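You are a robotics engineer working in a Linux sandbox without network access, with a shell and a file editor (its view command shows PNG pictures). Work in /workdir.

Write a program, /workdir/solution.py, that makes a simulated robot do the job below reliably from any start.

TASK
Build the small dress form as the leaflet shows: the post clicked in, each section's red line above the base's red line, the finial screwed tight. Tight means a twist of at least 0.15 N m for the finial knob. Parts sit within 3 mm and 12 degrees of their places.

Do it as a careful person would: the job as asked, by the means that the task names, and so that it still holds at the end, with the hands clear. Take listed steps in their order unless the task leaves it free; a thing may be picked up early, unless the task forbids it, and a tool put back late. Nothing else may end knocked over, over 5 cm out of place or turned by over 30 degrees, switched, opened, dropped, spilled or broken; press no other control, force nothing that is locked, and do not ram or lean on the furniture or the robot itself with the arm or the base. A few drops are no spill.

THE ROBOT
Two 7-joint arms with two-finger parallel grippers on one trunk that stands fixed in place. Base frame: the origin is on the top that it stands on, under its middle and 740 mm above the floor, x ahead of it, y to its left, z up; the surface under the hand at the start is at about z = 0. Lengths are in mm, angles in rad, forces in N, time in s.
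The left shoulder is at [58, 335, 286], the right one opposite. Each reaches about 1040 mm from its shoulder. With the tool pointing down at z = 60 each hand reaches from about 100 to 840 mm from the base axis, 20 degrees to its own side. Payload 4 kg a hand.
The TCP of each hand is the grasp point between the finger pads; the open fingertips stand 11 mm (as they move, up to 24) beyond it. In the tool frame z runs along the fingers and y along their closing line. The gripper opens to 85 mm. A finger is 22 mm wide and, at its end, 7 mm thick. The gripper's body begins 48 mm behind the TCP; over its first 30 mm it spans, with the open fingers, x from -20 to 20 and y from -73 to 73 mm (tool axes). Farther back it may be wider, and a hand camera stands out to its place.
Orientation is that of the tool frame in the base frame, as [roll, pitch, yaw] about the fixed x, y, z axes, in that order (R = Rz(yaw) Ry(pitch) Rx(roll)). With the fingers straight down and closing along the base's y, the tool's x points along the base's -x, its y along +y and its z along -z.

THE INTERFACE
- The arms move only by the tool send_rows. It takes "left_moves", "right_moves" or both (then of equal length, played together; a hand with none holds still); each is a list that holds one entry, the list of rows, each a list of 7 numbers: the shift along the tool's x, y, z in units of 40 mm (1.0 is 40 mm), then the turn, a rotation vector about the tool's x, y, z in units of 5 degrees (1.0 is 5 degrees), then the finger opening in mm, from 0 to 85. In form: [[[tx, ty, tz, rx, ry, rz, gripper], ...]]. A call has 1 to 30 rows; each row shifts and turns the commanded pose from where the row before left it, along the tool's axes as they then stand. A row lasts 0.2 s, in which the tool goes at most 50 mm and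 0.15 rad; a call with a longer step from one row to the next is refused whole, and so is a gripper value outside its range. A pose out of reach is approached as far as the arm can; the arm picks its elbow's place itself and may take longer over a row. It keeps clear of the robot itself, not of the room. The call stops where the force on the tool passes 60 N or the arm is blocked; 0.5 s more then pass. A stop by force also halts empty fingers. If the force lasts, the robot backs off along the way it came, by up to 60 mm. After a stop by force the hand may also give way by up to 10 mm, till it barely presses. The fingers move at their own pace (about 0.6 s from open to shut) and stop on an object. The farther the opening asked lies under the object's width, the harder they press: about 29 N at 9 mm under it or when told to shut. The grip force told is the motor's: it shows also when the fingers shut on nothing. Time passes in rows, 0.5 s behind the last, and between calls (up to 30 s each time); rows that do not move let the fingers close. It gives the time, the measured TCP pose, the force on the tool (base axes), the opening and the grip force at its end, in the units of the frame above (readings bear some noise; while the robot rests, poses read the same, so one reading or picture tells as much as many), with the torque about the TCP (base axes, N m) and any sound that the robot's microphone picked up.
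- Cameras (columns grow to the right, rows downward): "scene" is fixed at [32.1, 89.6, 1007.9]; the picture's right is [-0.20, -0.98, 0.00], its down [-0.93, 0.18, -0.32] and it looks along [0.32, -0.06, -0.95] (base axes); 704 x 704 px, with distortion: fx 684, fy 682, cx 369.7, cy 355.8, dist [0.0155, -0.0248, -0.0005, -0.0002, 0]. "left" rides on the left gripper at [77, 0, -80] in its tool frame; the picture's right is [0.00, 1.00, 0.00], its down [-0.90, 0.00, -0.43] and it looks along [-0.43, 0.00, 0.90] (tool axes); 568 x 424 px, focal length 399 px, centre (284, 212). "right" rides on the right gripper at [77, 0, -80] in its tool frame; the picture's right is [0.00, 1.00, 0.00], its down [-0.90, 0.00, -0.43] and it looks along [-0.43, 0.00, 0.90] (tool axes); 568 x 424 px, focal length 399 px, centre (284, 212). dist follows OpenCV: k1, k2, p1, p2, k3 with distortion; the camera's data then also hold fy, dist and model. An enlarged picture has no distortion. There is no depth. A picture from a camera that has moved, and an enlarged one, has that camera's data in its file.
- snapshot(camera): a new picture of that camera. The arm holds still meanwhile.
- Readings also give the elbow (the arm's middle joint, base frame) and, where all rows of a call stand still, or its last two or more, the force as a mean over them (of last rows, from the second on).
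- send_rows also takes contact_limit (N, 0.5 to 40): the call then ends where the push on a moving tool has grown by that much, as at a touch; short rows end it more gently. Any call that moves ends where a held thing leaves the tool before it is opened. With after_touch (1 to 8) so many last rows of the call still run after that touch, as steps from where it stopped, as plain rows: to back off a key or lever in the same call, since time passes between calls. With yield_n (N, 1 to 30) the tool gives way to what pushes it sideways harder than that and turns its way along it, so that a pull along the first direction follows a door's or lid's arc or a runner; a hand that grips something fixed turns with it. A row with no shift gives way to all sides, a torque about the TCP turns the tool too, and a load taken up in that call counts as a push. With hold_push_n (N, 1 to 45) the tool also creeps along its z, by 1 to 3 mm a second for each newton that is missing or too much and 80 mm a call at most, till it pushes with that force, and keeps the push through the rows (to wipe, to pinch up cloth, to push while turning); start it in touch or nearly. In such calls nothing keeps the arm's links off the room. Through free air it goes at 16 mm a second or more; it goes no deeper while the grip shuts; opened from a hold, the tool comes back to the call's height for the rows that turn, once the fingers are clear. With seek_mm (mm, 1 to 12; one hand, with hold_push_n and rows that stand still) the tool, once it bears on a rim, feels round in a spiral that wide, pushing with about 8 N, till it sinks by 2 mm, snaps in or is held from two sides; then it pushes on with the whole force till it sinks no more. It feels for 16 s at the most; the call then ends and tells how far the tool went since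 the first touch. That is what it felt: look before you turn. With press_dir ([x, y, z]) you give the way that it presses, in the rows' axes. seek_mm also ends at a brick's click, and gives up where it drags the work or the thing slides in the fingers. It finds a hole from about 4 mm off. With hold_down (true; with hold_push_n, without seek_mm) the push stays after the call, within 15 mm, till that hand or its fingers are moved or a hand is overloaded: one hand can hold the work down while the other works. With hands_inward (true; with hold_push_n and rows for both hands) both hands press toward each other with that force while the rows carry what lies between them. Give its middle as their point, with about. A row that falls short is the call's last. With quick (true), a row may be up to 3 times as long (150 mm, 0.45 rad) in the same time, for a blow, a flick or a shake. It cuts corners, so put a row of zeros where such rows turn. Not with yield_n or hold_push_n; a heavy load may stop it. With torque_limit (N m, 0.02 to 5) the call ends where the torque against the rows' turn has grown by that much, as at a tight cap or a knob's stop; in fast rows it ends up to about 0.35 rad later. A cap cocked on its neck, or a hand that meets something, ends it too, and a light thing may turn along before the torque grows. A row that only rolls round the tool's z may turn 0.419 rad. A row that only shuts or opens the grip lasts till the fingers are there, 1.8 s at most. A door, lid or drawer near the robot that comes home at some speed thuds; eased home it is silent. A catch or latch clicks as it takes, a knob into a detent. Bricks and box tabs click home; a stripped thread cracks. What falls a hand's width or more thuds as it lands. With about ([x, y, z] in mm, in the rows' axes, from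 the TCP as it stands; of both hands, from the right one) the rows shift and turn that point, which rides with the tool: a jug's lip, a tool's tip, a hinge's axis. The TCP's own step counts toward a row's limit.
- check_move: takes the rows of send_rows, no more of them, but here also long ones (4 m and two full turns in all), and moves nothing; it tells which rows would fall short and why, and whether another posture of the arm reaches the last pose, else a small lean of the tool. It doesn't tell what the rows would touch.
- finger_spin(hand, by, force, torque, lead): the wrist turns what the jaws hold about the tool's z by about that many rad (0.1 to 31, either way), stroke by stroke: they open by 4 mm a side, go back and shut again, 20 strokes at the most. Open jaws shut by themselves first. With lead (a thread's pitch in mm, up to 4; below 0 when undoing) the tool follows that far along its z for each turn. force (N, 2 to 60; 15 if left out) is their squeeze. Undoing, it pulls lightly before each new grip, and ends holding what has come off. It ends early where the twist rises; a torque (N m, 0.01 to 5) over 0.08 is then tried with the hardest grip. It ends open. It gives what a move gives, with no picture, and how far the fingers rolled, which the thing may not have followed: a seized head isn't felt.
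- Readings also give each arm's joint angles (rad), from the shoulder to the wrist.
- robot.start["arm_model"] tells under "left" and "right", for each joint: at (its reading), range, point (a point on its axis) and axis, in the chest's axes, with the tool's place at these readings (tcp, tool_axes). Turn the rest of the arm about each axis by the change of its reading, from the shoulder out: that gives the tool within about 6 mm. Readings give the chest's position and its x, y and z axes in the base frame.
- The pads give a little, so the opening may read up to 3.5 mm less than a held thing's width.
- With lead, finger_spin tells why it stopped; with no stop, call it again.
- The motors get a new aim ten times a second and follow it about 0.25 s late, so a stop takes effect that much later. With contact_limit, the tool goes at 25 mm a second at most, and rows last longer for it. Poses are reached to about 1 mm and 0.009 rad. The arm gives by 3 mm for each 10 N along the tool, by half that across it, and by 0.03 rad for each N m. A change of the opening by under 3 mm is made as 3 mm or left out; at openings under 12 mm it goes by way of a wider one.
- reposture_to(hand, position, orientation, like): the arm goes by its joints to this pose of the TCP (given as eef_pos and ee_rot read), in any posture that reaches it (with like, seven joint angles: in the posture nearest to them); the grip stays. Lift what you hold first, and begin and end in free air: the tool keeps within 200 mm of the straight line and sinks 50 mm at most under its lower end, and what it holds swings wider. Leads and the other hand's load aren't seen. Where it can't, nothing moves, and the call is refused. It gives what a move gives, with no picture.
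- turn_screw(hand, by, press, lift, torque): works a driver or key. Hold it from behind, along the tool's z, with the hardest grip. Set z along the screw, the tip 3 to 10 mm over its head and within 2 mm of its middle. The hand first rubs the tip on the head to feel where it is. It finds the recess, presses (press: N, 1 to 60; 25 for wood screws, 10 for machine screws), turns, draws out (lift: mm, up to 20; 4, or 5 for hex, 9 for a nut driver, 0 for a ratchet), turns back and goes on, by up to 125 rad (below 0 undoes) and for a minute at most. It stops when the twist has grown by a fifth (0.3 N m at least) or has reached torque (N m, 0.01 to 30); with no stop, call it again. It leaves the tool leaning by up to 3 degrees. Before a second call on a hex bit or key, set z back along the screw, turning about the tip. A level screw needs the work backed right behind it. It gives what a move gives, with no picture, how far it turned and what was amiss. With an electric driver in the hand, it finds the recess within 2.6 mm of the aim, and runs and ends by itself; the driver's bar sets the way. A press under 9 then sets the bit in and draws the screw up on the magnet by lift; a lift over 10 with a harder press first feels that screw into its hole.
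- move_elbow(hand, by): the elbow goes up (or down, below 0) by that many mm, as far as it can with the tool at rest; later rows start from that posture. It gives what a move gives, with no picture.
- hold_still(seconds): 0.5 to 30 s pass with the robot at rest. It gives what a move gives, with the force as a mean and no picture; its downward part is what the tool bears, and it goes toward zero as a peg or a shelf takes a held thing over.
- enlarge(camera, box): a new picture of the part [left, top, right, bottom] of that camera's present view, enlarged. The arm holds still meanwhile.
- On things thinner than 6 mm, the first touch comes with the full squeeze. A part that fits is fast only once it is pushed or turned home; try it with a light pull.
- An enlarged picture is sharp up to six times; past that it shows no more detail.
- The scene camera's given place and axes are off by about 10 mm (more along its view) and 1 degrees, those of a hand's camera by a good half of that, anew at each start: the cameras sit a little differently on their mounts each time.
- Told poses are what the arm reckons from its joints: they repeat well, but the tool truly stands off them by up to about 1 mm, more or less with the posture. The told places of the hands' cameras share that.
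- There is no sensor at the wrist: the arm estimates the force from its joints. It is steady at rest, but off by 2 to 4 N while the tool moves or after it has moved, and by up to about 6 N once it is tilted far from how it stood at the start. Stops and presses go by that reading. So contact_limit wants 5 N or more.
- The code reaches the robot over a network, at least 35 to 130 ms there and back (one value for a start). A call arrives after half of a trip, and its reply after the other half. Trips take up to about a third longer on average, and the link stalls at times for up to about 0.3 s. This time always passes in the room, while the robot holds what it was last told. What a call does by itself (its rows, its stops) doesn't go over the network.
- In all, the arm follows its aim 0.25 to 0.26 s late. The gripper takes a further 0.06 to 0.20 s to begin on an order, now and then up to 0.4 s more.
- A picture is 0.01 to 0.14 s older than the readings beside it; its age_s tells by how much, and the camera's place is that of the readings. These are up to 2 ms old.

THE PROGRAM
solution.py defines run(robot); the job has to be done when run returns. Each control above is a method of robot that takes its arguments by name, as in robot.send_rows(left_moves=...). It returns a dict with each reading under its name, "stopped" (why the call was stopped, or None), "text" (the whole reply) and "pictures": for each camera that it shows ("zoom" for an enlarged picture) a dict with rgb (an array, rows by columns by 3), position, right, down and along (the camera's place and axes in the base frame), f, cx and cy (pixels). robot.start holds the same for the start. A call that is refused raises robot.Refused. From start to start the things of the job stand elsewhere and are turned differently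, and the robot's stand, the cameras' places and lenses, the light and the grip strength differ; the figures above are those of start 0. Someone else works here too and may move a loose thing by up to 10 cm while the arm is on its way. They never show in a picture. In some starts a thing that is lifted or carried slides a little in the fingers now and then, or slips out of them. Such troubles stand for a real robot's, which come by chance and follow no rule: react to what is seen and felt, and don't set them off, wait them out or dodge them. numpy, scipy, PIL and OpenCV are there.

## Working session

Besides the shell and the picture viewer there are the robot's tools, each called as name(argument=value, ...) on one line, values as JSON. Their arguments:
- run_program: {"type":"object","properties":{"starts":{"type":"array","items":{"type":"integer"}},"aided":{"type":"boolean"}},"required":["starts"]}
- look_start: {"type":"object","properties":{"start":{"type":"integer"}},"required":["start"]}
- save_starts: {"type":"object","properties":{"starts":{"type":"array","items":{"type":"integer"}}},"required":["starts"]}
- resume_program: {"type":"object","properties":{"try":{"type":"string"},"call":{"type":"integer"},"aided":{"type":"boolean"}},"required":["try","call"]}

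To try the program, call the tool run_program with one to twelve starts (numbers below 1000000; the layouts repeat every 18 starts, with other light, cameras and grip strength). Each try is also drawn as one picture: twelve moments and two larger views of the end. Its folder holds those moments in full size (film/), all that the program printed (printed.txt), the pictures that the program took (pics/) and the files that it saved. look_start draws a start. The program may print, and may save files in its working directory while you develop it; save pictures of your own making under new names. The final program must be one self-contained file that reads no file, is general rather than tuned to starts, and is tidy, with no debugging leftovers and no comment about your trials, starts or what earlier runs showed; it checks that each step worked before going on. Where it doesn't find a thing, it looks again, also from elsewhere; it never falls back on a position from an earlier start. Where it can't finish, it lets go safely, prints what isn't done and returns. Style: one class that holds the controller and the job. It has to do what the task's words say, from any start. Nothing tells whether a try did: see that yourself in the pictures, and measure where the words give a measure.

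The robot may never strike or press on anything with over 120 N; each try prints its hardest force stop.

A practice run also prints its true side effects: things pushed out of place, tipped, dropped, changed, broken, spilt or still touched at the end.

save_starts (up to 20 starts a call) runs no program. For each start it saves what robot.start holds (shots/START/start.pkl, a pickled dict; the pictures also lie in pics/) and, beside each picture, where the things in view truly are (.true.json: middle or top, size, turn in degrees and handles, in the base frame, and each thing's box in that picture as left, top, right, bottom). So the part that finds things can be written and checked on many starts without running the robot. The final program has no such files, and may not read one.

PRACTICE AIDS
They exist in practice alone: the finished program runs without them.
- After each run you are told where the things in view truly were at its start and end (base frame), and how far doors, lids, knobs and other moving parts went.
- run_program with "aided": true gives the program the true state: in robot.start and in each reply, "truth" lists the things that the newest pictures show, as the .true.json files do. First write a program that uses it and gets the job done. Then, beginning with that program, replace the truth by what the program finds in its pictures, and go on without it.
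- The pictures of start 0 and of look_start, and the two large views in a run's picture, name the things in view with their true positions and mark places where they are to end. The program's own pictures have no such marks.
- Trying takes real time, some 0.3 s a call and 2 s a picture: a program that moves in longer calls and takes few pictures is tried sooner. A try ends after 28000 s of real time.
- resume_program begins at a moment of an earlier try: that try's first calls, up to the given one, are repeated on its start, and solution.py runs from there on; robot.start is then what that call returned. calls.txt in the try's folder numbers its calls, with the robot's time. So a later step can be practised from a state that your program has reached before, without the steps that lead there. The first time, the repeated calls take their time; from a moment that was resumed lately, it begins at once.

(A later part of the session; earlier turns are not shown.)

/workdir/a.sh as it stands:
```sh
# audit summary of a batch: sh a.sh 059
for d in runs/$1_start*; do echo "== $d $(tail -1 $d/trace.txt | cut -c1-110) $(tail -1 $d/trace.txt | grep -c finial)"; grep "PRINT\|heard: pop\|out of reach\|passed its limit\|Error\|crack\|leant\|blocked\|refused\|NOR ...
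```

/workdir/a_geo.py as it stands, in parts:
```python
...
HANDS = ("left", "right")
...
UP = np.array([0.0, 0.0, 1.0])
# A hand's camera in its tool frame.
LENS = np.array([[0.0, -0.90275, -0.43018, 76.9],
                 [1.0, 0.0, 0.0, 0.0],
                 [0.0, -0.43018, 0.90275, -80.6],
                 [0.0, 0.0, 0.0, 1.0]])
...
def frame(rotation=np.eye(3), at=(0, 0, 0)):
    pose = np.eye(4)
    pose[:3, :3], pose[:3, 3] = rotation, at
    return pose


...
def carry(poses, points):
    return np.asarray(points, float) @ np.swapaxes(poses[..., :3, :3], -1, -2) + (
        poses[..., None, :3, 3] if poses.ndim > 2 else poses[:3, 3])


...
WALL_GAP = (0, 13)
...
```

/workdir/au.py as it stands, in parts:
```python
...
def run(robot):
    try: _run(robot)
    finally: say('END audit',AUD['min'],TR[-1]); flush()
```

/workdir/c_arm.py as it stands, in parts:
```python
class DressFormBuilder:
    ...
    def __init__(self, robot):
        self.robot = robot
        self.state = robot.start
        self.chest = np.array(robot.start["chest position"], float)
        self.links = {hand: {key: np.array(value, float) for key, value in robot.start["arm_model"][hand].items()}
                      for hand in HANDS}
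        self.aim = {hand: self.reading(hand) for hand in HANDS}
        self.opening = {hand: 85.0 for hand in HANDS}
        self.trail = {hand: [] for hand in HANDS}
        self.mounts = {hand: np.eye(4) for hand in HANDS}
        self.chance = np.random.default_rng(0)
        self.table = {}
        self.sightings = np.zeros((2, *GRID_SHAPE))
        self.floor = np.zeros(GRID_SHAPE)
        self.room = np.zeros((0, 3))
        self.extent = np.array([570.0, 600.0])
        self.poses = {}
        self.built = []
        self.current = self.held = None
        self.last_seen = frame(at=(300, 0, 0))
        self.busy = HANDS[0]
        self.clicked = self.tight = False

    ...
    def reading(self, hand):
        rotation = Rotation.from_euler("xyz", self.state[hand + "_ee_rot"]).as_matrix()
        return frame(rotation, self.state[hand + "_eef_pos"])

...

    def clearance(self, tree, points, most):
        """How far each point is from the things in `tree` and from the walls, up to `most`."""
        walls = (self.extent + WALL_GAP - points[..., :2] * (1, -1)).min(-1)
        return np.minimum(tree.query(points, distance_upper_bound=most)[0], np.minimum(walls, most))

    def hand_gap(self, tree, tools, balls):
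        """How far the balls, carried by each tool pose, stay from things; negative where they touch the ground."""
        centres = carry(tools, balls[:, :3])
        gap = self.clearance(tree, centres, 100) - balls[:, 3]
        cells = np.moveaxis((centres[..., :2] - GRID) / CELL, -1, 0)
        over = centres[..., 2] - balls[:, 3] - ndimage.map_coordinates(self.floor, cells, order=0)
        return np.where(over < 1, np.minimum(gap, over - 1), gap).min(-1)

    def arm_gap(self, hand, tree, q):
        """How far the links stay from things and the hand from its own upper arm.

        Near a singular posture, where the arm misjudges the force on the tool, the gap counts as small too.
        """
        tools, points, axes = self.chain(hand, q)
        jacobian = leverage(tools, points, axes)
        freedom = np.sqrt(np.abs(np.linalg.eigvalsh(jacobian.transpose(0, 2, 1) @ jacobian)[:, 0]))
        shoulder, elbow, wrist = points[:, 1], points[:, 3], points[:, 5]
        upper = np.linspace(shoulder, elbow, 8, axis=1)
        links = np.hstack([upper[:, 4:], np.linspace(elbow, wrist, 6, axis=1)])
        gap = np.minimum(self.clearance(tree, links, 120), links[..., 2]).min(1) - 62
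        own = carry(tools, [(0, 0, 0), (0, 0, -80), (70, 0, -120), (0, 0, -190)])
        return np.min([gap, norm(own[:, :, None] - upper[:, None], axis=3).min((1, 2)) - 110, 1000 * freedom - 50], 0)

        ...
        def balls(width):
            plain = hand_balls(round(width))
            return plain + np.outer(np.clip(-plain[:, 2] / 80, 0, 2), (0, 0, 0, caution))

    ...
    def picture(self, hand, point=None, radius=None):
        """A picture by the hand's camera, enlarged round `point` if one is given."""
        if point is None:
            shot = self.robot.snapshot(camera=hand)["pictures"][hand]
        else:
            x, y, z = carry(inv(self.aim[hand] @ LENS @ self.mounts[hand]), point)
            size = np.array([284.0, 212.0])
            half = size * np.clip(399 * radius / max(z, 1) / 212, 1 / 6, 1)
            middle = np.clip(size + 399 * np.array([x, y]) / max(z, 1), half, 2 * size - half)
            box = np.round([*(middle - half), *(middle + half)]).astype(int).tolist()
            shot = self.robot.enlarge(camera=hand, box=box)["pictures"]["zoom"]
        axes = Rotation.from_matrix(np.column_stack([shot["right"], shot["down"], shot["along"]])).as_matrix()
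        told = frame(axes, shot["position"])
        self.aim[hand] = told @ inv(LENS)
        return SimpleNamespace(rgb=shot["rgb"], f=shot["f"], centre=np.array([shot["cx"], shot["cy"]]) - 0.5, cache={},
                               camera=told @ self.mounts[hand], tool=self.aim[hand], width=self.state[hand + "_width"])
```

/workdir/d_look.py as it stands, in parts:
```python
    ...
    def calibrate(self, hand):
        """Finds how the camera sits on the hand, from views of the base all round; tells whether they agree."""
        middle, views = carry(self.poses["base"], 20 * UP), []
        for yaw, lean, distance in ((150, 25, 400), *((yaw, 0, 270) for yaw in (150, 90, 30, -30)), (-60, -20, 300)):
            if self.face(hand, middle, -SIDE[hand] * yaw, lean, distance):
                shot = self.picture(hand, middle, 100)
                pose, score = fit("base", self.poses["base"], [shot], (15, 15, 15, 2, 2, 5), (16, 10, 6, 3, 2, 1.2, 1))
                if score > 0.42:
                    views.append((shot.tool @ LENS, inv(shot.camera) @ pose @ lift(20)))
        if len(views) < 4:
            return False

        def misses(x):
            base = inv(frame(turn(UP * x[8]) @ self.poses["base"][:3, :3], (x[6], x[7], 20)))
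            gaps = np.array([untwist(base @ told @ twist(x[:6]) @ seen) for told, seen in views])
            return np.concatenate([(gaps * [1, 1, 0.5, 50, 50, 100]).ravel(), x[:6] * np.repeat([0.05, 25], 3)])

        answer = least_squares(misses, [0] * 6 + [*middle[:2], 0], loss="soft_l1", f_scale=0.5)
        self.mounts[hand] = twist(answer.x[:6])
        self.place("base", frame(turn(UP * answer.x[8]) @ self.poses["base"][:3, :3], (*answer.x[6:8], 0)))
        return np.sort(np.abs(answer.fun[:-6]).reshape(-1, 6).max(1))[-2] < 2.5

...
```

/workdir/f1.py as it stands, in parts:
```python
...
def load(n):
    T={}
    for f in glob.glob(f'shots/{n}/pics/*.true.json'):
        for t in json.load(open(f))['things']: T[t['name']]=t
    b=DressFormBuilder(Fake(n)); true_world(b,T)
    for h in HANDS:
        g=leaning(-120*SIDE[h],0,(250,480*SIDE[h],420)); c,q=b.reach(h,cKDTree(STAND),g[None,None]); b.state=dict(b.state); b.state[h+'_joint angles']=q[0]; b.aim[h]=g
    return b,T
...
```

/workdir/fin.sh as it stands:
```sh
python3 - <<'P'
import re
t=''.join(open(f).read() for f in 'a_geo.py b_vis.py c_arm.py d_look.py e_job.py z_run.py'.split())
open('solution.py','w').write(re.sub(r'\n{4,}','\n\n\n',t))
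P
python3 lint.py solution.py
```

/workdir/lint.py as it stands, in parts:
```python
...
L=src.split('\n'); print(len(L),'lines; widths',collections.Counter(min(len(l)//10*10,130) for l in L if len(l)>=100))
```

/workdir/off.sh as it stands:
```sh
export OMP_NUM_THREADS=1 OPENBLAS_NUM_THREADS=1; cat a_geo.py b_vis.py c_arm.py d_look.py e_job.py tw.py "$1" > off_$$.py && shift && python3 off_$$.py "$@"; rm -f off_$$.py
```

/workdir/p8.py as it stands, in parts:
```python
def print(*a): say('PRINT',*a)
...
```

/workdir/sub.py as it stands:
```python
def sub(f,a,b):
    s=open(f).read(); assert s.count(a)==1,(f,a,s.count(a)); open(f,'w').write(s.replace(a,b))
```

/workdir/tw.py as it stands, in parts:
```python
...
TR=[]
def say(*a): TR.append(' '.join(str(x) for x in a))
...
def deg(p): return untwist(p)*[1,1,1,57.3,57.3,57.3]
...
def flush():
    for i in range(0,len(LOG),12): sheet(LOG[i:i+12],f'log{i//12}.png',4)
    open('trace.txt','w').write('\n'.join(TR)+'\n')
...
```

```bash
cd /workdir && cut -c1-330 runs/075_start187/trace.txt
```

```text
1.62 times; it has an f, cx and cy of its own
start read-goal [ 3.33 -0.24 -5.29  0.16  0.04  0.01] pic-goal [ 0.04 -0.05 -0.03 -0.02  0.   -0.01] read-pic [ 3.29 -0.19 -5.26  0.18  0.04  0.01] [0.76 0.84 0.03 1.7  0.21 1.37 0.19] [1.3, 0.0, 2.1]
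    BASE 3 [319.0, 8.0, 14.0]
glide -20 False read-goal [ 3.83 -0.02 -5.08  0.04  0.04  0.06] pic-goal [ 0.54  0.21  0.31 -0.07 -0.    0.01] read-pic [ 3.29 -0.22 -5.39  0.1   0.04  0.05] [0.73 0.85 0.04 1.67 0.23 1.38 0.23] [0.8, -0.4, 0.4]
glide 20 False read-goal [ 2.74 -0.23 -5.11  0.24  0.04  0.01] pic-goal [-0.65  0.21  0.35  0.13 -0.01 -0.  ] read-pic [ 3.38 -0.45 -5.45  0.12  0.05  0.01] [0.76 0.84 0.03 1.7  0.21 1.37 0.19] [0.7, 2.4, -0.4]
glide -20 False read-goal [ 3.83 -0.53 -5.87 -0.12  0.05  0.01] pic-goal [ 0.71 -0.07 -0.49 -0.14  0.02 -0.01] read-pic [ 3.12 -0.44 -5.38  0.02  0.04  0.03] [0.72 0.85 0.04 1.67 0.23 1.38 0.23] [-0.5, 1.0, 0.9]
glide 20 False read-goal [ 2.86 -0.61 -5.25  0.18  0.09 -0.05] pic-goal [-0.53  0.13  0.09  0.12 -0.01  0.02] read-pic [ 3.39 -0.75 -5.34  0.06  0.1  -0.07] [0.76 0.84 0.02 1.7  0.21 1.37 0.19] [2.6, 2.4, 1.5]
glide 20 False read-goal [ 3.39 -0.65 -4.79  0.14 -0.07  0.01] pic-goal [ 0.17 -0.45  0.73 -0.03 -0.02  0.  ] read-pic [ 3.22 -0.2  -5.53  0.17 -0.04  0.01] [0.79 0.83 0.01 1.72 0.19 1.36 0.16] [0.9, 1.5, 2.6]
glide -20 False read-goal [ 3.24 -0.74 -6.1  -0.07  0.07  0.01] pic-goal [ 0.21 -0.44 -0.58 -0.07  0.02 -0.02] read-pic [ 3.03 -0.28 -5.52  0.    0.06  0.03] [0.77 0.84 0.04 1.7  0.2  1.37 0.2 ] [-0.3, 1.9, 1.5]
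rest read-goal [ 3.03 -0.11 -5.38  0.13  0.06  0.03] pic-goal [-0.05  0.22  0.04  0.06 -0.    0.01] read-pic [ 3.08 -0.34 -5.42  0.07  0.06  0.02] [0.77 0.84 0.04 1.7  0.2  1.37 0.2 ] [-0.3, 1.8, 1.5]
rest read-goal [ 3.07 -0.29 -5.55  0.07  0.06  0.02] pic-goal [ 0.01  0.01  0.01 -0.    0.01 -0.  ] read-pic [ 3.06 -0.29 -5.56  0.07  0.05  0.02] [0.77 0.84 0.04 1.7  0.2  1.37 0.2 ] [-0.3, 1.8, 1.5]
rest read-goal [ 3.14 -0.29 -5.49  0.07  0.05  0.02] pic-goal [-0.  0. -0.  0. -0.  0.] read-pic [ 3.14 -0.29 -5.49  0.07  0.05  0.02] [0.77 0.84 0.04 1.7  0.2  1.37 0.2 ] [-0.3, 1.9, 1.5]
```

save_starts(starts=[187,55,97,96,93,176,170,129,188,181,193,195,60,61,62,63,64,65,66,67])

```text
shots/187: start.pkl, pics/000_scene.true.json, pics/000_right.true.json, pics/000_left.true.json
shots/55: start.pkl, pics/000_scene.true.json, pics/000_right.true.json, pics/000_left.true.json
shots/97: start.pkl, pics/000_scene.true.json, pics/000_right.true.json, pics/000_left.true.json
shots/96: start.pkl, pics/000_scene.true.json, pics/000_right.true.json, pics/000_left.true.json
shots/93: start.pkl, pics/000_scene.true.json, pics/000_right.true.json, pics/000_left.true.json
shots/176: start.pkl, pics/000_scene.true.json, pics/000_right.true.json, pics/000_left.true.json
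shots/170: start.pkl, pics/000_scene.true.json, pics/000_right.true.json, pics/000_left.true.json
shots/129: start.pkl, pics/000_scene.true.json, pics/000_right.true.json, pics/000_left.true.json
shots/188: start.pkl, pics/000_scene.true.json, pics/000_right.true.json, pics/000_left.true.json
shots/181: start.pkl, pics/000_scene.true.json, pics/000_right.true.json, pics/000_left.true.json
shots/193: start.pkl, pics/000_scene.true.json, pics/000_right.true.json, pics/000_left.true.json
shots/195: start.pkl, pics/000_scene.true.json, pics/000_right.true.json, pics/000_left.true.json
shots/60: start.pkl, pics/000_scene.true.json, pics/000_right.true.json, pics/000_left.true.json
shots/61: start.pkl, pics/000_scene.true.json, pics/000_right.true.json, pics/000_left.true.json
shots/62: start.pkl, pics/000_scene.true.json, pics/000_right.true.json, pics/000_left.true.json
shots/63: start.pkl, pics/000_scene.true.json, pics/000_right.true.json, pics/000_left.true.json
shots/64: start.pkl, pics/000_scene.true.json, pics/000_right.true.json, pics/000_left.true.json
shots/65: start.pkl, pics/000_scene.true.json, pics/000_right.true.json, pics/000_left.true.json
shots/66: start.pkl, pics/000_scene.true.json, pics/000_right.true.json, pics/000_left.true.json
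shots/67: start.pkl, pics/000_scene.true.json, pics/000_right.true.json, pics/000_left.true.json
```

```bash
cd /workdir && cat > f75.py <<'E'
import glob
for d in sorted(glob.glob('/workdir/shots/*'),key=lambda d:int(d.split('/')[-1])):
    s=pickle.load(open(d+'/start.pkl','rb')); out=[]
    for h in HANDS:
        sh=s['pictures'][h]; told=frame(Rotation.from_matrix(np.column_stack([sh['right'],sh['down'],sh['along']])).as_matrix(),sh['position'])
        rd=frame(Rotation.from_euler('xyz',s[h+'_ee_rot']).as_matrix(),s[h+'_eef_pos'])
        out.append(f"{deg(inv(told@inv(LENS))@rd).round(1)} f{sh['f']:.0f}")
    print(d.split('/')[-1],*out)
E
sh off.sh f75.py
```

```text
0 [-0.3 -0.1  0.3 -0.  -0.1 -0. ] f399 [ 0.4  0.7 -0.   0.  -0.  -0. ] f399
1 [-0.   0.3  0.4 -0.  -0.  -0. ] f399 [ 1.7 -0.3 -1.  -0.1 -0.1 -0. ] f399
2 [-0.7 -0.1 -0.5  0.2 -0.  -0.2] f399 [ 0.5 -0.9  0.1  0.2  0.  -0.1] f399
3 [ 0.  -0.1  0.   0.   0.   0.2] f399 [-1.4  0.4 -0.7  0.   0.1  0.1] f399
4 [-0.   0.2  0.1  0.1  0.1 -0. ] f399 [-0.1  0.7  0.1  0.   0.1 -0.1] f399
5 [-0.1  0.3 -0.2 -0.  -0.  -0. ] f399 [ 0.4  0.1  0.  -0.   0.   0. ] f399
6 [ 0.3  0.1  0.3  0.  -0.  -0. ] f399 [ 1.   0.3 -0.   0.  -0.  -0. ] f399
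7 [-0.  -0.1  0.1  0.   0.   0. ] f399 [-0.6 -0.2  0.  -0.   0.   0.1] f399
8 [-0.6 -0.   0.3 -0.1 -0.1  0. ] f399 [-0.4  0.8  0.3 -0.  -0.1  0.1] f399
9 [-0.3  0.3 -0.2 -0.  -0.1 -0.1] f399 [ 0.   0.7 -0.1 -0.1  0.  -0.1] f399
10 [-0.   0.   0.3  0.1 -0.   0. ] f399 [ 0.8 -0.  -0.4  0.1 -0.   0. ] f399
11 [ 0.5  0.2  0.1 -0.   0.   0. ] f399 [ 0.1 -0.9  0.1 -0.   0.1  0. ] f399
12 [ 0.1  0.3 -0.1  0.1 -0.1 -0.1] f399 [-0.  -1.   0.1  0.  -0.1  0. ] f399
13 [ 0.1 -0.2  0.6  0.  -0.  -0. ] f399 [ 0.  -1.   0.1  0.1  0.   0. ] f399
14 [ 0.1  0.   0.4 -0.   0.  -0.1] f399 [ 0.4 -0.8  0.1  0.  -0.   0. ] f399
15 [ 0.1 -0.1  0.3  0.1  0.   0. ] f399 [-0.7  0.   0.1  0.   0.   0. ] f399
16 [-0.  -0.5  0.7 -0.1  0.1 -0. ] f399 [-0.7 -0.4  0.1 -0.2  0.1 -0. ] f399
17 [ 0.1 -0.2  0.2 -0.  -0.   0.1] f399 [-0.5 -0.5 -0.1 -0.1 -0.1  0. ] f399
55 [-0.2  0.1  0.1 -0.   0.1 -0. ] f399 [ 1.4  0.6 -2.5 -0.1  0.   0.1] f399
60 [-0.1 -0.2  0.1 -0.1  0.   0. ] f399 [-0.6  0.8  0.3 -0.   0.   0. ] f399
61 [ 0.1 -0.3 -0.3  0.1  0.   0.1] f399 [-0.3  0.4 -0.2  0.  -0.   0. ] f399
62 [-0.3  0.1  0.3  0.1  0.  -0. ] f399 [ 0.2  0.6  0.1  0.1 -0.   0. ] f399
63 [0.3 0.1 0.2 0.  0.  0.1] f399 [ 0.3 -0.9 -0.   0.   0.  -0. ] f399
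64 [ 0.2 -0.1 -0.1 -0.  -0.   0.1] f399 [-0.8 -0.5  0.2  0.   0.   0.2] f399
65 [-0.5 -0.1 -0.3  0.1 -0.  -0. ] f399 [ 0.6  0.2 -0.3  0.  -0.   0. ] f399
66 [-0.3 -0.1  0.6 -0.   0.1 -0.1] f399 [ 0.1  1.   0.1 -0.   0.1 -0.1] f399
67 [-0.3 -0.1 -0.1 -0.  -0.1 -0. ] f399 [-0.9  0.7  0.  -0.  -0.1 -0.1] f399
93 [-0.4 -0.2  0.2  0.1 -0.1  0.1] f399 [-0.6 -0.   0.1  0.  -0.1  0. ] f399
96 [ 0.5  0.2  0.3 -0.   0.1 -0.1] f399 [ 0.6 -0.4  0.2 -0.1  0.1  0. ] f399
97 [ 0.3  0.2  0.1 -0.   0.1  0. ] f399 [ 0.8  0.3  0.  -0.   0.1 -0. ] f399
129 [ 0.1 -0.   0.1 -0.   0.   0. ] f399 [-0.7  0.6  0.1  0.   0.  -0. ] f399
170 [ 0.1  0.2  0.1  0.1  0.1 -0.1] f399 [ 0.4 -0.5 -0.1  0.1  0.1 -0.1] f399
176 [-0.2  0.2  0.5 -0.   0.1 -0.1] f399 [ 0.   1.1  0.3 -0.   0.1 -0.1] f399
181 [ 0.3 -0.1  0.5  0.1  0.1 -0. ] f399 [ 0.4  0.4  0.4  0.   0.1 -0. ] f399
187 [ 2.3 -0.1 -5.1 -0.  -0.   0. ] f399 [ 0.2  0.9  0.  -0.  -0.1  0.1] f399
188 [ 0.  -0.3  0.1  0.  -0.  -0. ] f399 [-0.8  0.6 -0.1  0.   0.  -0.1] f399
193 [-0.3  0.3  0.  -0.  -0.   0. ] f399 [ 0.   0.6 -0.2 -0.1  0.   0. ] f399
195 [-0.1 -0.   0.3 -0.  -0.1  0.1] f399 [-1.2 -0.1  0.1 -0.1 -0.1  0.1] f399
```

```bash
cd /workdir && cat > ed15.py <<'E'
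from sub import sub
sub('c_arm.py','''        self.mounts = {hand: np.eye(4) for hand in HANDS}
''','''        self.lenses = {hand: [] for hand in HANDS}
        self.mounts = {hand: np.eye(4) for hand in HANDS}
''')
sub('c_arm.py','''        """A picture by the hand's camera, enlarged round `point` if one is given."""
''','''        """A picture by the hand's camera, enlarged round `point` if one is given.

        The camera's place is told more steadily than the tool's, so it corrects the tool's, by their usual offset.
        """
''')
sub('c_arm.py','''        self.aim[hand] = told @ inv(LENS)
''','''        self.lenses[hand].append(carry(inv(self.reading(hand)), shot["position"]))
        self.aim[hand] = told @ inv(frame(LENS[:3, :3], np.median(self.lenses[hand], 0)))
''')
sub('d_look.py','views.append((shot.tool @ LENS, inv','views.append((shot.camera @ inv(self.mounts[hand]), inv')
sub('a_geo.py',"# A hand's camera in its tool frame.","# A hand's camera in its tool frame, as designed.")
sub('c_arm.py','''    def clearance(self, tree, points, most):
        """How far each point is from the things in `tree` and from the walls, up to `most`."""
        walls = (self.extent + WALL_GAP - points[..., :2] * (1, -1)).min(-1)
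        return np.minimum(tree.query(points, distance_upper_bound=most)[0], np.minimum(walls, most))
''','''    def wall_gap(self, points):
        return (self.extent + WALL_GAP - points[..., :2] * (1, -1)).min(-1)
''')
sub('c_arm.py','self.clearance(tree, centres, 100) - balls[:, 3]','self.wall_gap(centres).clip(max=tree.query(centres, distance_upper_bound=100)[0].clip(max=100)) - balls[:, 3]')
sub('c_arm.py','''        gap = self.wall_gap(centres).clip(max=tree.query(centres, distance_upper_bound=100)[0].clip(max=100)) - balls[:, 3]
''','''        gap = np.minimum(tree.query(centres, distance_upper_bound=100)[0], self.wall_gap(centres))
        gap = np.minimum(gap, 100) - balls[:, 3]
''')
sub('c_arm.py','''        gap = np.minimum(self.clearance(tree, links, 120), links[..., 2]).min(1) - 62
''','''        gaps = [tree.query(links, distance_upper_bound=120)[0], self.wall_gap(links) - 28, links[..., 2]]
        gap = np.min(gaps, (0, 2)) - 62
''')
sub('au.py',"finally: say('END audit'","finally: say('END audit'") 
E
python3 ed15.py && grep -n "LENS\|\.tool\b" b_vis.py c_arm.py d_look.py e_job.py && sh fin.sh && sh off.sh f71.py 623 && cat > f76.py <<'E'
_r2=run
def run(robot):
    try: _r2(robot)
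    finally:
        s=pickle.load(open('state.pkl','rb')); last=TR.pop()
        for h in HANDS: L=np.array(s['lenses'][h])-LENS[:3,3]; say('LENS',h,len(L),'median',np.median(L,0),'first10',np.median(L[:10],0),'sd',L.std(0),'mount',deg(s['mounts'][h]))
        say(last); flush()
E
sh mk.sh e8.py au.py f76.py
```

```text
b_vis.py:53:            corners = carry(inv(shot.camera) @ shot.tool, np.array(list(itertools.product(*box))) * [1, side, 1])
c_arm.py:327:            x, y, z = carry(inv(self.aim[hand] @ LENS @ self.mounts[hand]), point)
c_arm.py:336:        self.aim[hand] = told @ inv(frame(LENS[:3, :3], np.median(self.lenses[hand], 0)))
d_look.py:7:        camera = tool @ LENS
e_job.py:17:        goals = np.array([self.view(point, *way[:3]) @ LENS @ spun(way[3]) @ inv(LENS) for way in ways])
e_job.py:18:        eyes = (goals @ LENS)[:, :3, 3]
unused method __init__
unused run
1749 lines; widths Counter({110: 140, 100: 109, 120: 10})
wall 623 finial y -590 0:2 30:7 60:12 90:12 120:6 150:2 180:2 210:6 240:8 270:7 300:6 330:4
wall 623 finial y -610 0:2 30:- 60:8 90:10 120:2 150:2 180:2 210:1 240:3 270:5 300:1 330:2
wall 623 finial y -620 0:2 30:- 60:1' 90:8 120:- 150:- 180:2 210:- 240:1 270:3 300:1 330:-
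wall 623 finial y -636 0:- 180:-
wall 623 disc ['-590:4', '-610:2', '-620:2']
```

run_program(starts=[187,55,188,181], aided=true)

```text
start 187: the program ran to its end; ended at 1558 s after 681 calls; force stops 0; side effects: none; picture: runs/077_start187/film.png
truly, at the start (base frame, mm): dress form base middle [319.0, 8.0, 14.0], turned -97.0 degrees; hip section middle [333.0, 249.0, 32.0], turned 84.0 degrees; waist section middle [426.0, 203.0, 29.0], turned 98.0 degrees; bust section middle [166.0, 201.0, 26.0], turned -19.0 degrees; shoulder section middle [340.0, 358.0, 33.0], turned 97.0 degrees; neck disc middle [299.0, -209.0, 14.0], turned -74.0 degrees; form post middle [347.0, -240.0, 27.0], turned 0.0 degrees; dress form leaflet middle [562.0, 10.0, 133.0], turned -90.0 degrees; torso parts board middle [302.0, 260.0, 5.0], turned -90.0 degrees; post parts board middle [302.0, -240.0, 14.0], turned -90.0 degrees; blue sample shorts middle [299.0, 543.0, 31.0], its own corners (two of the hem, then the upper outer ends) [[258.0, 503.0, 1.0], [385.0, 531.0, 2.0], [349.0, 580.0, 2.0], [214.0, 590.0, 1.0]], the middle of its top edge [303.0, 651.0, 4.0], 23% lying open
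truly, at the end (base frame, mm): dress form base middle [319.0, 8.0, 14.0], turned -97.0 degrees; hip section middle [320.0, 8.0, 77.0], turned -98.0 degrees; waist section middle [319.0, 8.0, 122.0], turned -100.0 degrees; bust section middle [317.0, 9.0, 165.0], turned -99.0 degrees; shoulder section middle [319.0, 8.0, 210.0], turned -100.0 degrees; neck disc middle [319.0, 8.0, 239.0], turned -90.0 degrees; form post middle [319.0, 8.0, 132.0], turned 80.0 degrees; finial knob middle [319.0, 8.0, 261.0], turned 96.0 degrees; blue sample shorts middle [299.0, 543.0, 31.0], its own corners (two of the hem, then the upper outer ends) [[258.0, 503.0, 1.0], [385.0, 531.0, 2.0], [349.0, 580.0, 2.0], [214.0, 590.0, 1.0]], the middle of its top edge [303.0, 651.0, 4.0], 23% lying open

start 55: the program ran to its end; ended at 1360 s after 556 calls; force stops 0; side effects: none; picture: runs/077_start55/film.png
truly, at the start (base frame, mm): dress form base middle [320.0, -50.0, 14.0], turned -94.0 degrees; hip section middle [194.0, 261.0, 32.0], turned 128.0 degrees; waist section middle [453.0, 209.0, 23.0], turned -98.0 degrees; bust section middle [191.0, 141.0, 30.0], turned -112.0 degrees; shoulder section middle [393.0, 322.0, 30.0], turned 122.0 degrees; neck disc middle [304.0, -376.0, 14.0], turned -88.0 degrees; form post middle [360.0, -335.0, 27.0], turned 0.0 degrees; finial knob middle [240.0, -379.0, 22.0], turned 68.0 degrees; dress form leaflet middle [542.0, -107.0, 133.0], turned -91.0 degrees; torso parts board middle [276.0, 195.0, 5.0], turned -85.0 degrees; post parts board middle [315.0, -335.0, 14.0], turned -90.0 degrees; blue sample shorts middle [299.0, 493.0, 31.0], its own corners (two of the hem, then the upper outer ends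) [[258.0, 453.0, 1.0], [385.0, 481.0, 2.0], [349.0, 530.0, 2.0], [214.0, 540.0, 1.0]], the middle of its top edge [303.0, 601.0, 4.0], 23% lying open
truly, at the end (base frame, mm): dress form base middle [320.0, -50.0, 14.0], turned -94.0 degrees; hip section middle [322.0, -50.0, 77.0], turned -96.0 degrees; waist section middle [320.0, -50.0, 122.0], turned -98.0 degrees; bust section middle [318.0, -50.0, 165.0], turned -97.0 degrees; shoulder section middle [320.0, -50.0, 210.0], turned -97.0 degrees; neck disc middle [320.0, -49.0, 239.0], turned -150.0 degrees; finial knob middle [320.0, -50.0, 261.0], turned 150.0 degrees; blue sample shorts middle [299.0, 493.0, 31.0], its own corners (two of the hem, then the upper outer ends) [[258.0, 453.0, 1.0], [385.0, 481.0, 2.0], [349.0, 530.0, 2.0], [214.0, 540.0, 1.0]], the middle of its top edge [303.0, 601.0, 4.0], 23% lying open

start 188: the program ran to its end; ended at 1626 s after 721 calls; force stops 0; side effects: none; picture: runs/077_start188/film.png
truly, at the start (base frame, mm): dress form base middle [215.0, 55.0, 14.0], turned 165.0 degrees; hip section middle [187.0, 439.0, 32.0], turned -38.0 degrees; waist section middle [332.0, 260.0, 32.0], turned 20.0 degrees; bust section middle [200.0, 261.0, 30.0], turned -29.0 degrees; shoulder section middle [410.0, 388.0, 24.0], turned 141.0 degrees; neck disc middle [218.0, -160.0, 14.0], turned -104.0 degrees; form post middle [297.0, -190.0, 27.0], turned 0.0 degrees; dress form leaflet middle [514.0, 76.0, 133.0], turned -89.0 degrees; post parts board middle [252.0, -190.0, 14.0], turned -90.0 degrees; blue sample shorts middle [250.0, 593.0, 31.0], its own corners (two of the hem, then the upper outer ends) [[208.0, 553.0, 1.0], [335.0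, 581.0, 2.0], [300.0, 630.0, 2.0], [164.0, 640.0, 1.0]], the middle of its top edge [253.0, 701.0, 4.0], 23% lying open; torso parts board middle [256.0, 329.0, 5.0], turned -94.0 degrees
truly, at the end (base frame, mm): dress form base middle [215.0, 55.0, 14.0], turned 166.0 degrees; hip section middle [215.0, 54.0, 77.0], turned 163.0 degrees; waist section middle [215.0, 55.0, 122.0], turned 163.0 degrees; bust section middle [216.0, 57.0, 165.0], turned 164.0 degrees; shoulder section middle [216.0, 55.0, 210.0], turned 165.0 degrees; neck disc middle [216.0, 55.0, 239.0], turned -91.0 degrees; form post middle [215.0, 55.0, 132.0], turned -17.0 degrees; finial knob middle [215.0, 55.0, 261.0], turned -38.0 degrees; blue sample shorts middle [250.0, 593.0, 31.0], its own corners (two of the hem, then the upper outer ends) [[208.0, 553.0, 1.0], [335.0, 581.0, 2.0], [300.0, 630.0, 2.0], [164.0, 640.0, 1.0]], the middle of its top edge [253.0, 701.0, 4.0], 23% lying open; torso parts board middle [256.0, 329.0, 5.0], turned -94.0 degrees

start 181: the program ran to its end; ended at 1408 s after 567 calls; force stops 0; side effects: none; picture: runs/077_start181/film.png
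truly, at the start (base frame, mm): dress form base middle [320.0, -50.0, 14.0], turned -94.0 degrees; hip section middle [194.0, 261.0, 32.0], turned 128.0 degrees; waist section middle [453.0, 209.0, 23.0], turned -98.0 degrees; bust section middle [191.0, 141.0, 30.0], turned -112.0 degrees; shoulder section middle [393.0, 322.0, 30.0], turned 122.0 degrees; neck disc middle [304.0, -376.0, 14.0], turned -88.0 degrees; form post middle [360.0, -335.0, 27.0], turned 0.0 degrees; finial knob middle [240.0, -379.0, 22.0], turned 68.0 degrees; dress form leaflet middle [542.0, -107.0, 133.0], turned -91.0 degrees; torso parts board middle [276.0, 195.0, 5.0], turned -85.0 degrees; post parts board middle [315.0, -335.0, 14.0], turned -90.0 degrees
truly, at the end (base frame, mm): dress form base middle [320.0, -50.0, 14.0], turned -94.0 degrees; hip section middle [322.0, -51.0, 77.0], turned -97.0 degrees; waist section middle [321.0, -50.0, 122.0], turned -98.0 degrees; bust section middle [318.0, -50.0, 165.0], turned -97.0 degrees; shoulder section middle [321.0, -50.0, 210.0], turned -97.0 degrees; neck disc middle [321.0, -49.0, 239.0], turned -152.0 degrees; finial knob middle [320.0, -50.0, 261.0], turned -90.0 degrees; blue sample shorts middle [299.0, 493.0, 31.0], its own corners (two of the hem, then the upper outer ends) [[258.0, 453.0, 1.0], [385.0, 481.0, 2.0], [349.0, 530.0, 2.0], [214.0, 540.0, 1.0]], the middle of its top edge [303.0, 601.0, 4.0], 23% lying open
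```

```bash
cd /workdir && sh fin.sh && sh a.sh 076; grep -c leant runs/076_*/trace.txt | tr '\n' ' '; echo; grep "LENS\|is built" runs/076_*/trace.txt | cut -c1-220; for d in runs/076_*; do echo "$d seeks: $(grep -c seek_mm $d/trace.txt)"; done; for d in runs/074_*; do echo -n "$(grep -c seek_mm $d/trace.txt) "; done
```

```text
unused method __init__
unused run
1749 lines; widths Counter({110: 140, 100: 109, 120: 10})
== runs/076_start*  0

runs/076_* seeks: 
1 4 3 2 4 1 2 0 3 5 0 3 tail: cannot open 'runs/076_start*/trace.txt' for reading: No such file or directory
tail: cannot open 'runs/076_start*/trace.txt' for reading: No such file or directory
grep: runs/076_start*/trace.txt: No such file or directory
grep: runs/076_start*/trace.txt: No such file or directory
grep: runs/076_*/trace.txt: No such file or directory
grep: runs/076_*/trace.txt: No such file or directory
grep: runs/076_*/trace.txt: No such file or directory
```

```bash
cd /workdir && sh a.sh 077 2>&1 | tail -40; grep -c leant runs/077_*/trace.txt; grep LENS runs/077_*/trace.txt | head; sh fin.sh; wc solution.py; md5sum solution.py
```

```text
== runs/077_start181 END audit {'stand': 24.9, 'arm': 85.7, 'joint': -0.1, 'room': 51.1, 'wall': 39.3} END calls 567 t 1408.0 cpu 1 1
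== runs/077_start187 END audit {'stand': 37.6, 'arm': 61.4, 'joint': -1.6, 'room': 80.2, 'wall': 59.4} END calls 681 t 1557.8 cpu 1 1
PRINT shoulder: it is no longer where it was; trying again
== runs/077_start188 END audit {'stand': 18.1, 'arm': 20.6, 'joint': 7.2, 'room': 28.5, 'wall': 44.7} END calls 721 t 1626.4 cpu 24 1
PRINT shoulder: it slipped out of the fingers; trying again
== runs/077_start55 END audit {'stand': 30.7, 'arm': 80.9, 'joint': 5.4, 'room': 45.1, 'wall': 15.6} END calls 556 t 1360.3 cpu 18 1
runs/077_start181/trace.txt:0
runs/077_start187/trace.txt:0
runs/077_start188/trace.txt:0
runs/077_start55/trace.txt:0
runs/077_start181/trace.txt:LENS left 54 median [-0.07 -0.   -0.08] first10 [ 0.25  0.01 -0.14] sd [0.38 0.31 0.21] mount [ 2.24 -3.72 15.26 -0.16  0.06  0.13]
runs/077_start181/trace.txt:LENS right 58 median [ 0.21 -0.33 -0.17] first10 [ 0.46  0.44 -0.03] sd [0.55 0.53 0.27] mount [ 0.6  -0.99  6.91 -0.5  -0.49  0.19]
runs/077_start187/trace.txt:LENS left 77 median [-2.56  0.06  5.08] first10 [-2.25  0.07  5.15] sd [0.41 0.34 0.3 ] mount [ -5.61   1.06 -18.3    0.32   0.44  -0.44]
runs/077_start187/trace.txt:LENS right 63 median [ 0.06  0.1  -0.17] first10 [ 0.27  0.63 -0.08] sd [0.41 0.57 0.27] mount [-1.75  1.03 -1.13 -0.06 -0.36 -0.33]
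runs/077_start188/trace.txt:LENS left 89 median [-0.13  0.01 -0.09] first10 [ 0.09 -0.04 -0.16] sd [0.37 0.25 0.23] mount [ 3.18 -3.26 -4.2  -0.51  0.39  0.33]
runs/077_start188/trace.txt:LENS right 70 median [-0.15  0.27 -0.02] first10 [-0.08  0.35 -0.08] sd [0.49 0.49 0.31] mount [ 3.3   0.25  1.38  0.35 -0.75 -0.2 ]
runs/077_start55/trace.txt:LENS left 54 median [-0.29  0.01 -0.05] first10 [ 0.23  0.12 -0.13] sd [0.36 0.2  0.24] mount [-1.19  0.05  1.44  0.08  0.27 -0.73]
runs/077_start55/trace.txt:LENS right 58 median [-1.07 -0.24  2.55] first10 [-0.87  0.49  2.76] sd [0.51 0.43 0.27] mount [ -0.11  -0.02 -15.18   0.35  -0.21  -0.28]
unused method __init__
unused run
1749 lines; widths Counter({110: 140, 100: 109, 120: 10})
 1748 11922 94573 solution.py
1b9db3f363f30590959ecb7a38dbf9d5  solution.py
```

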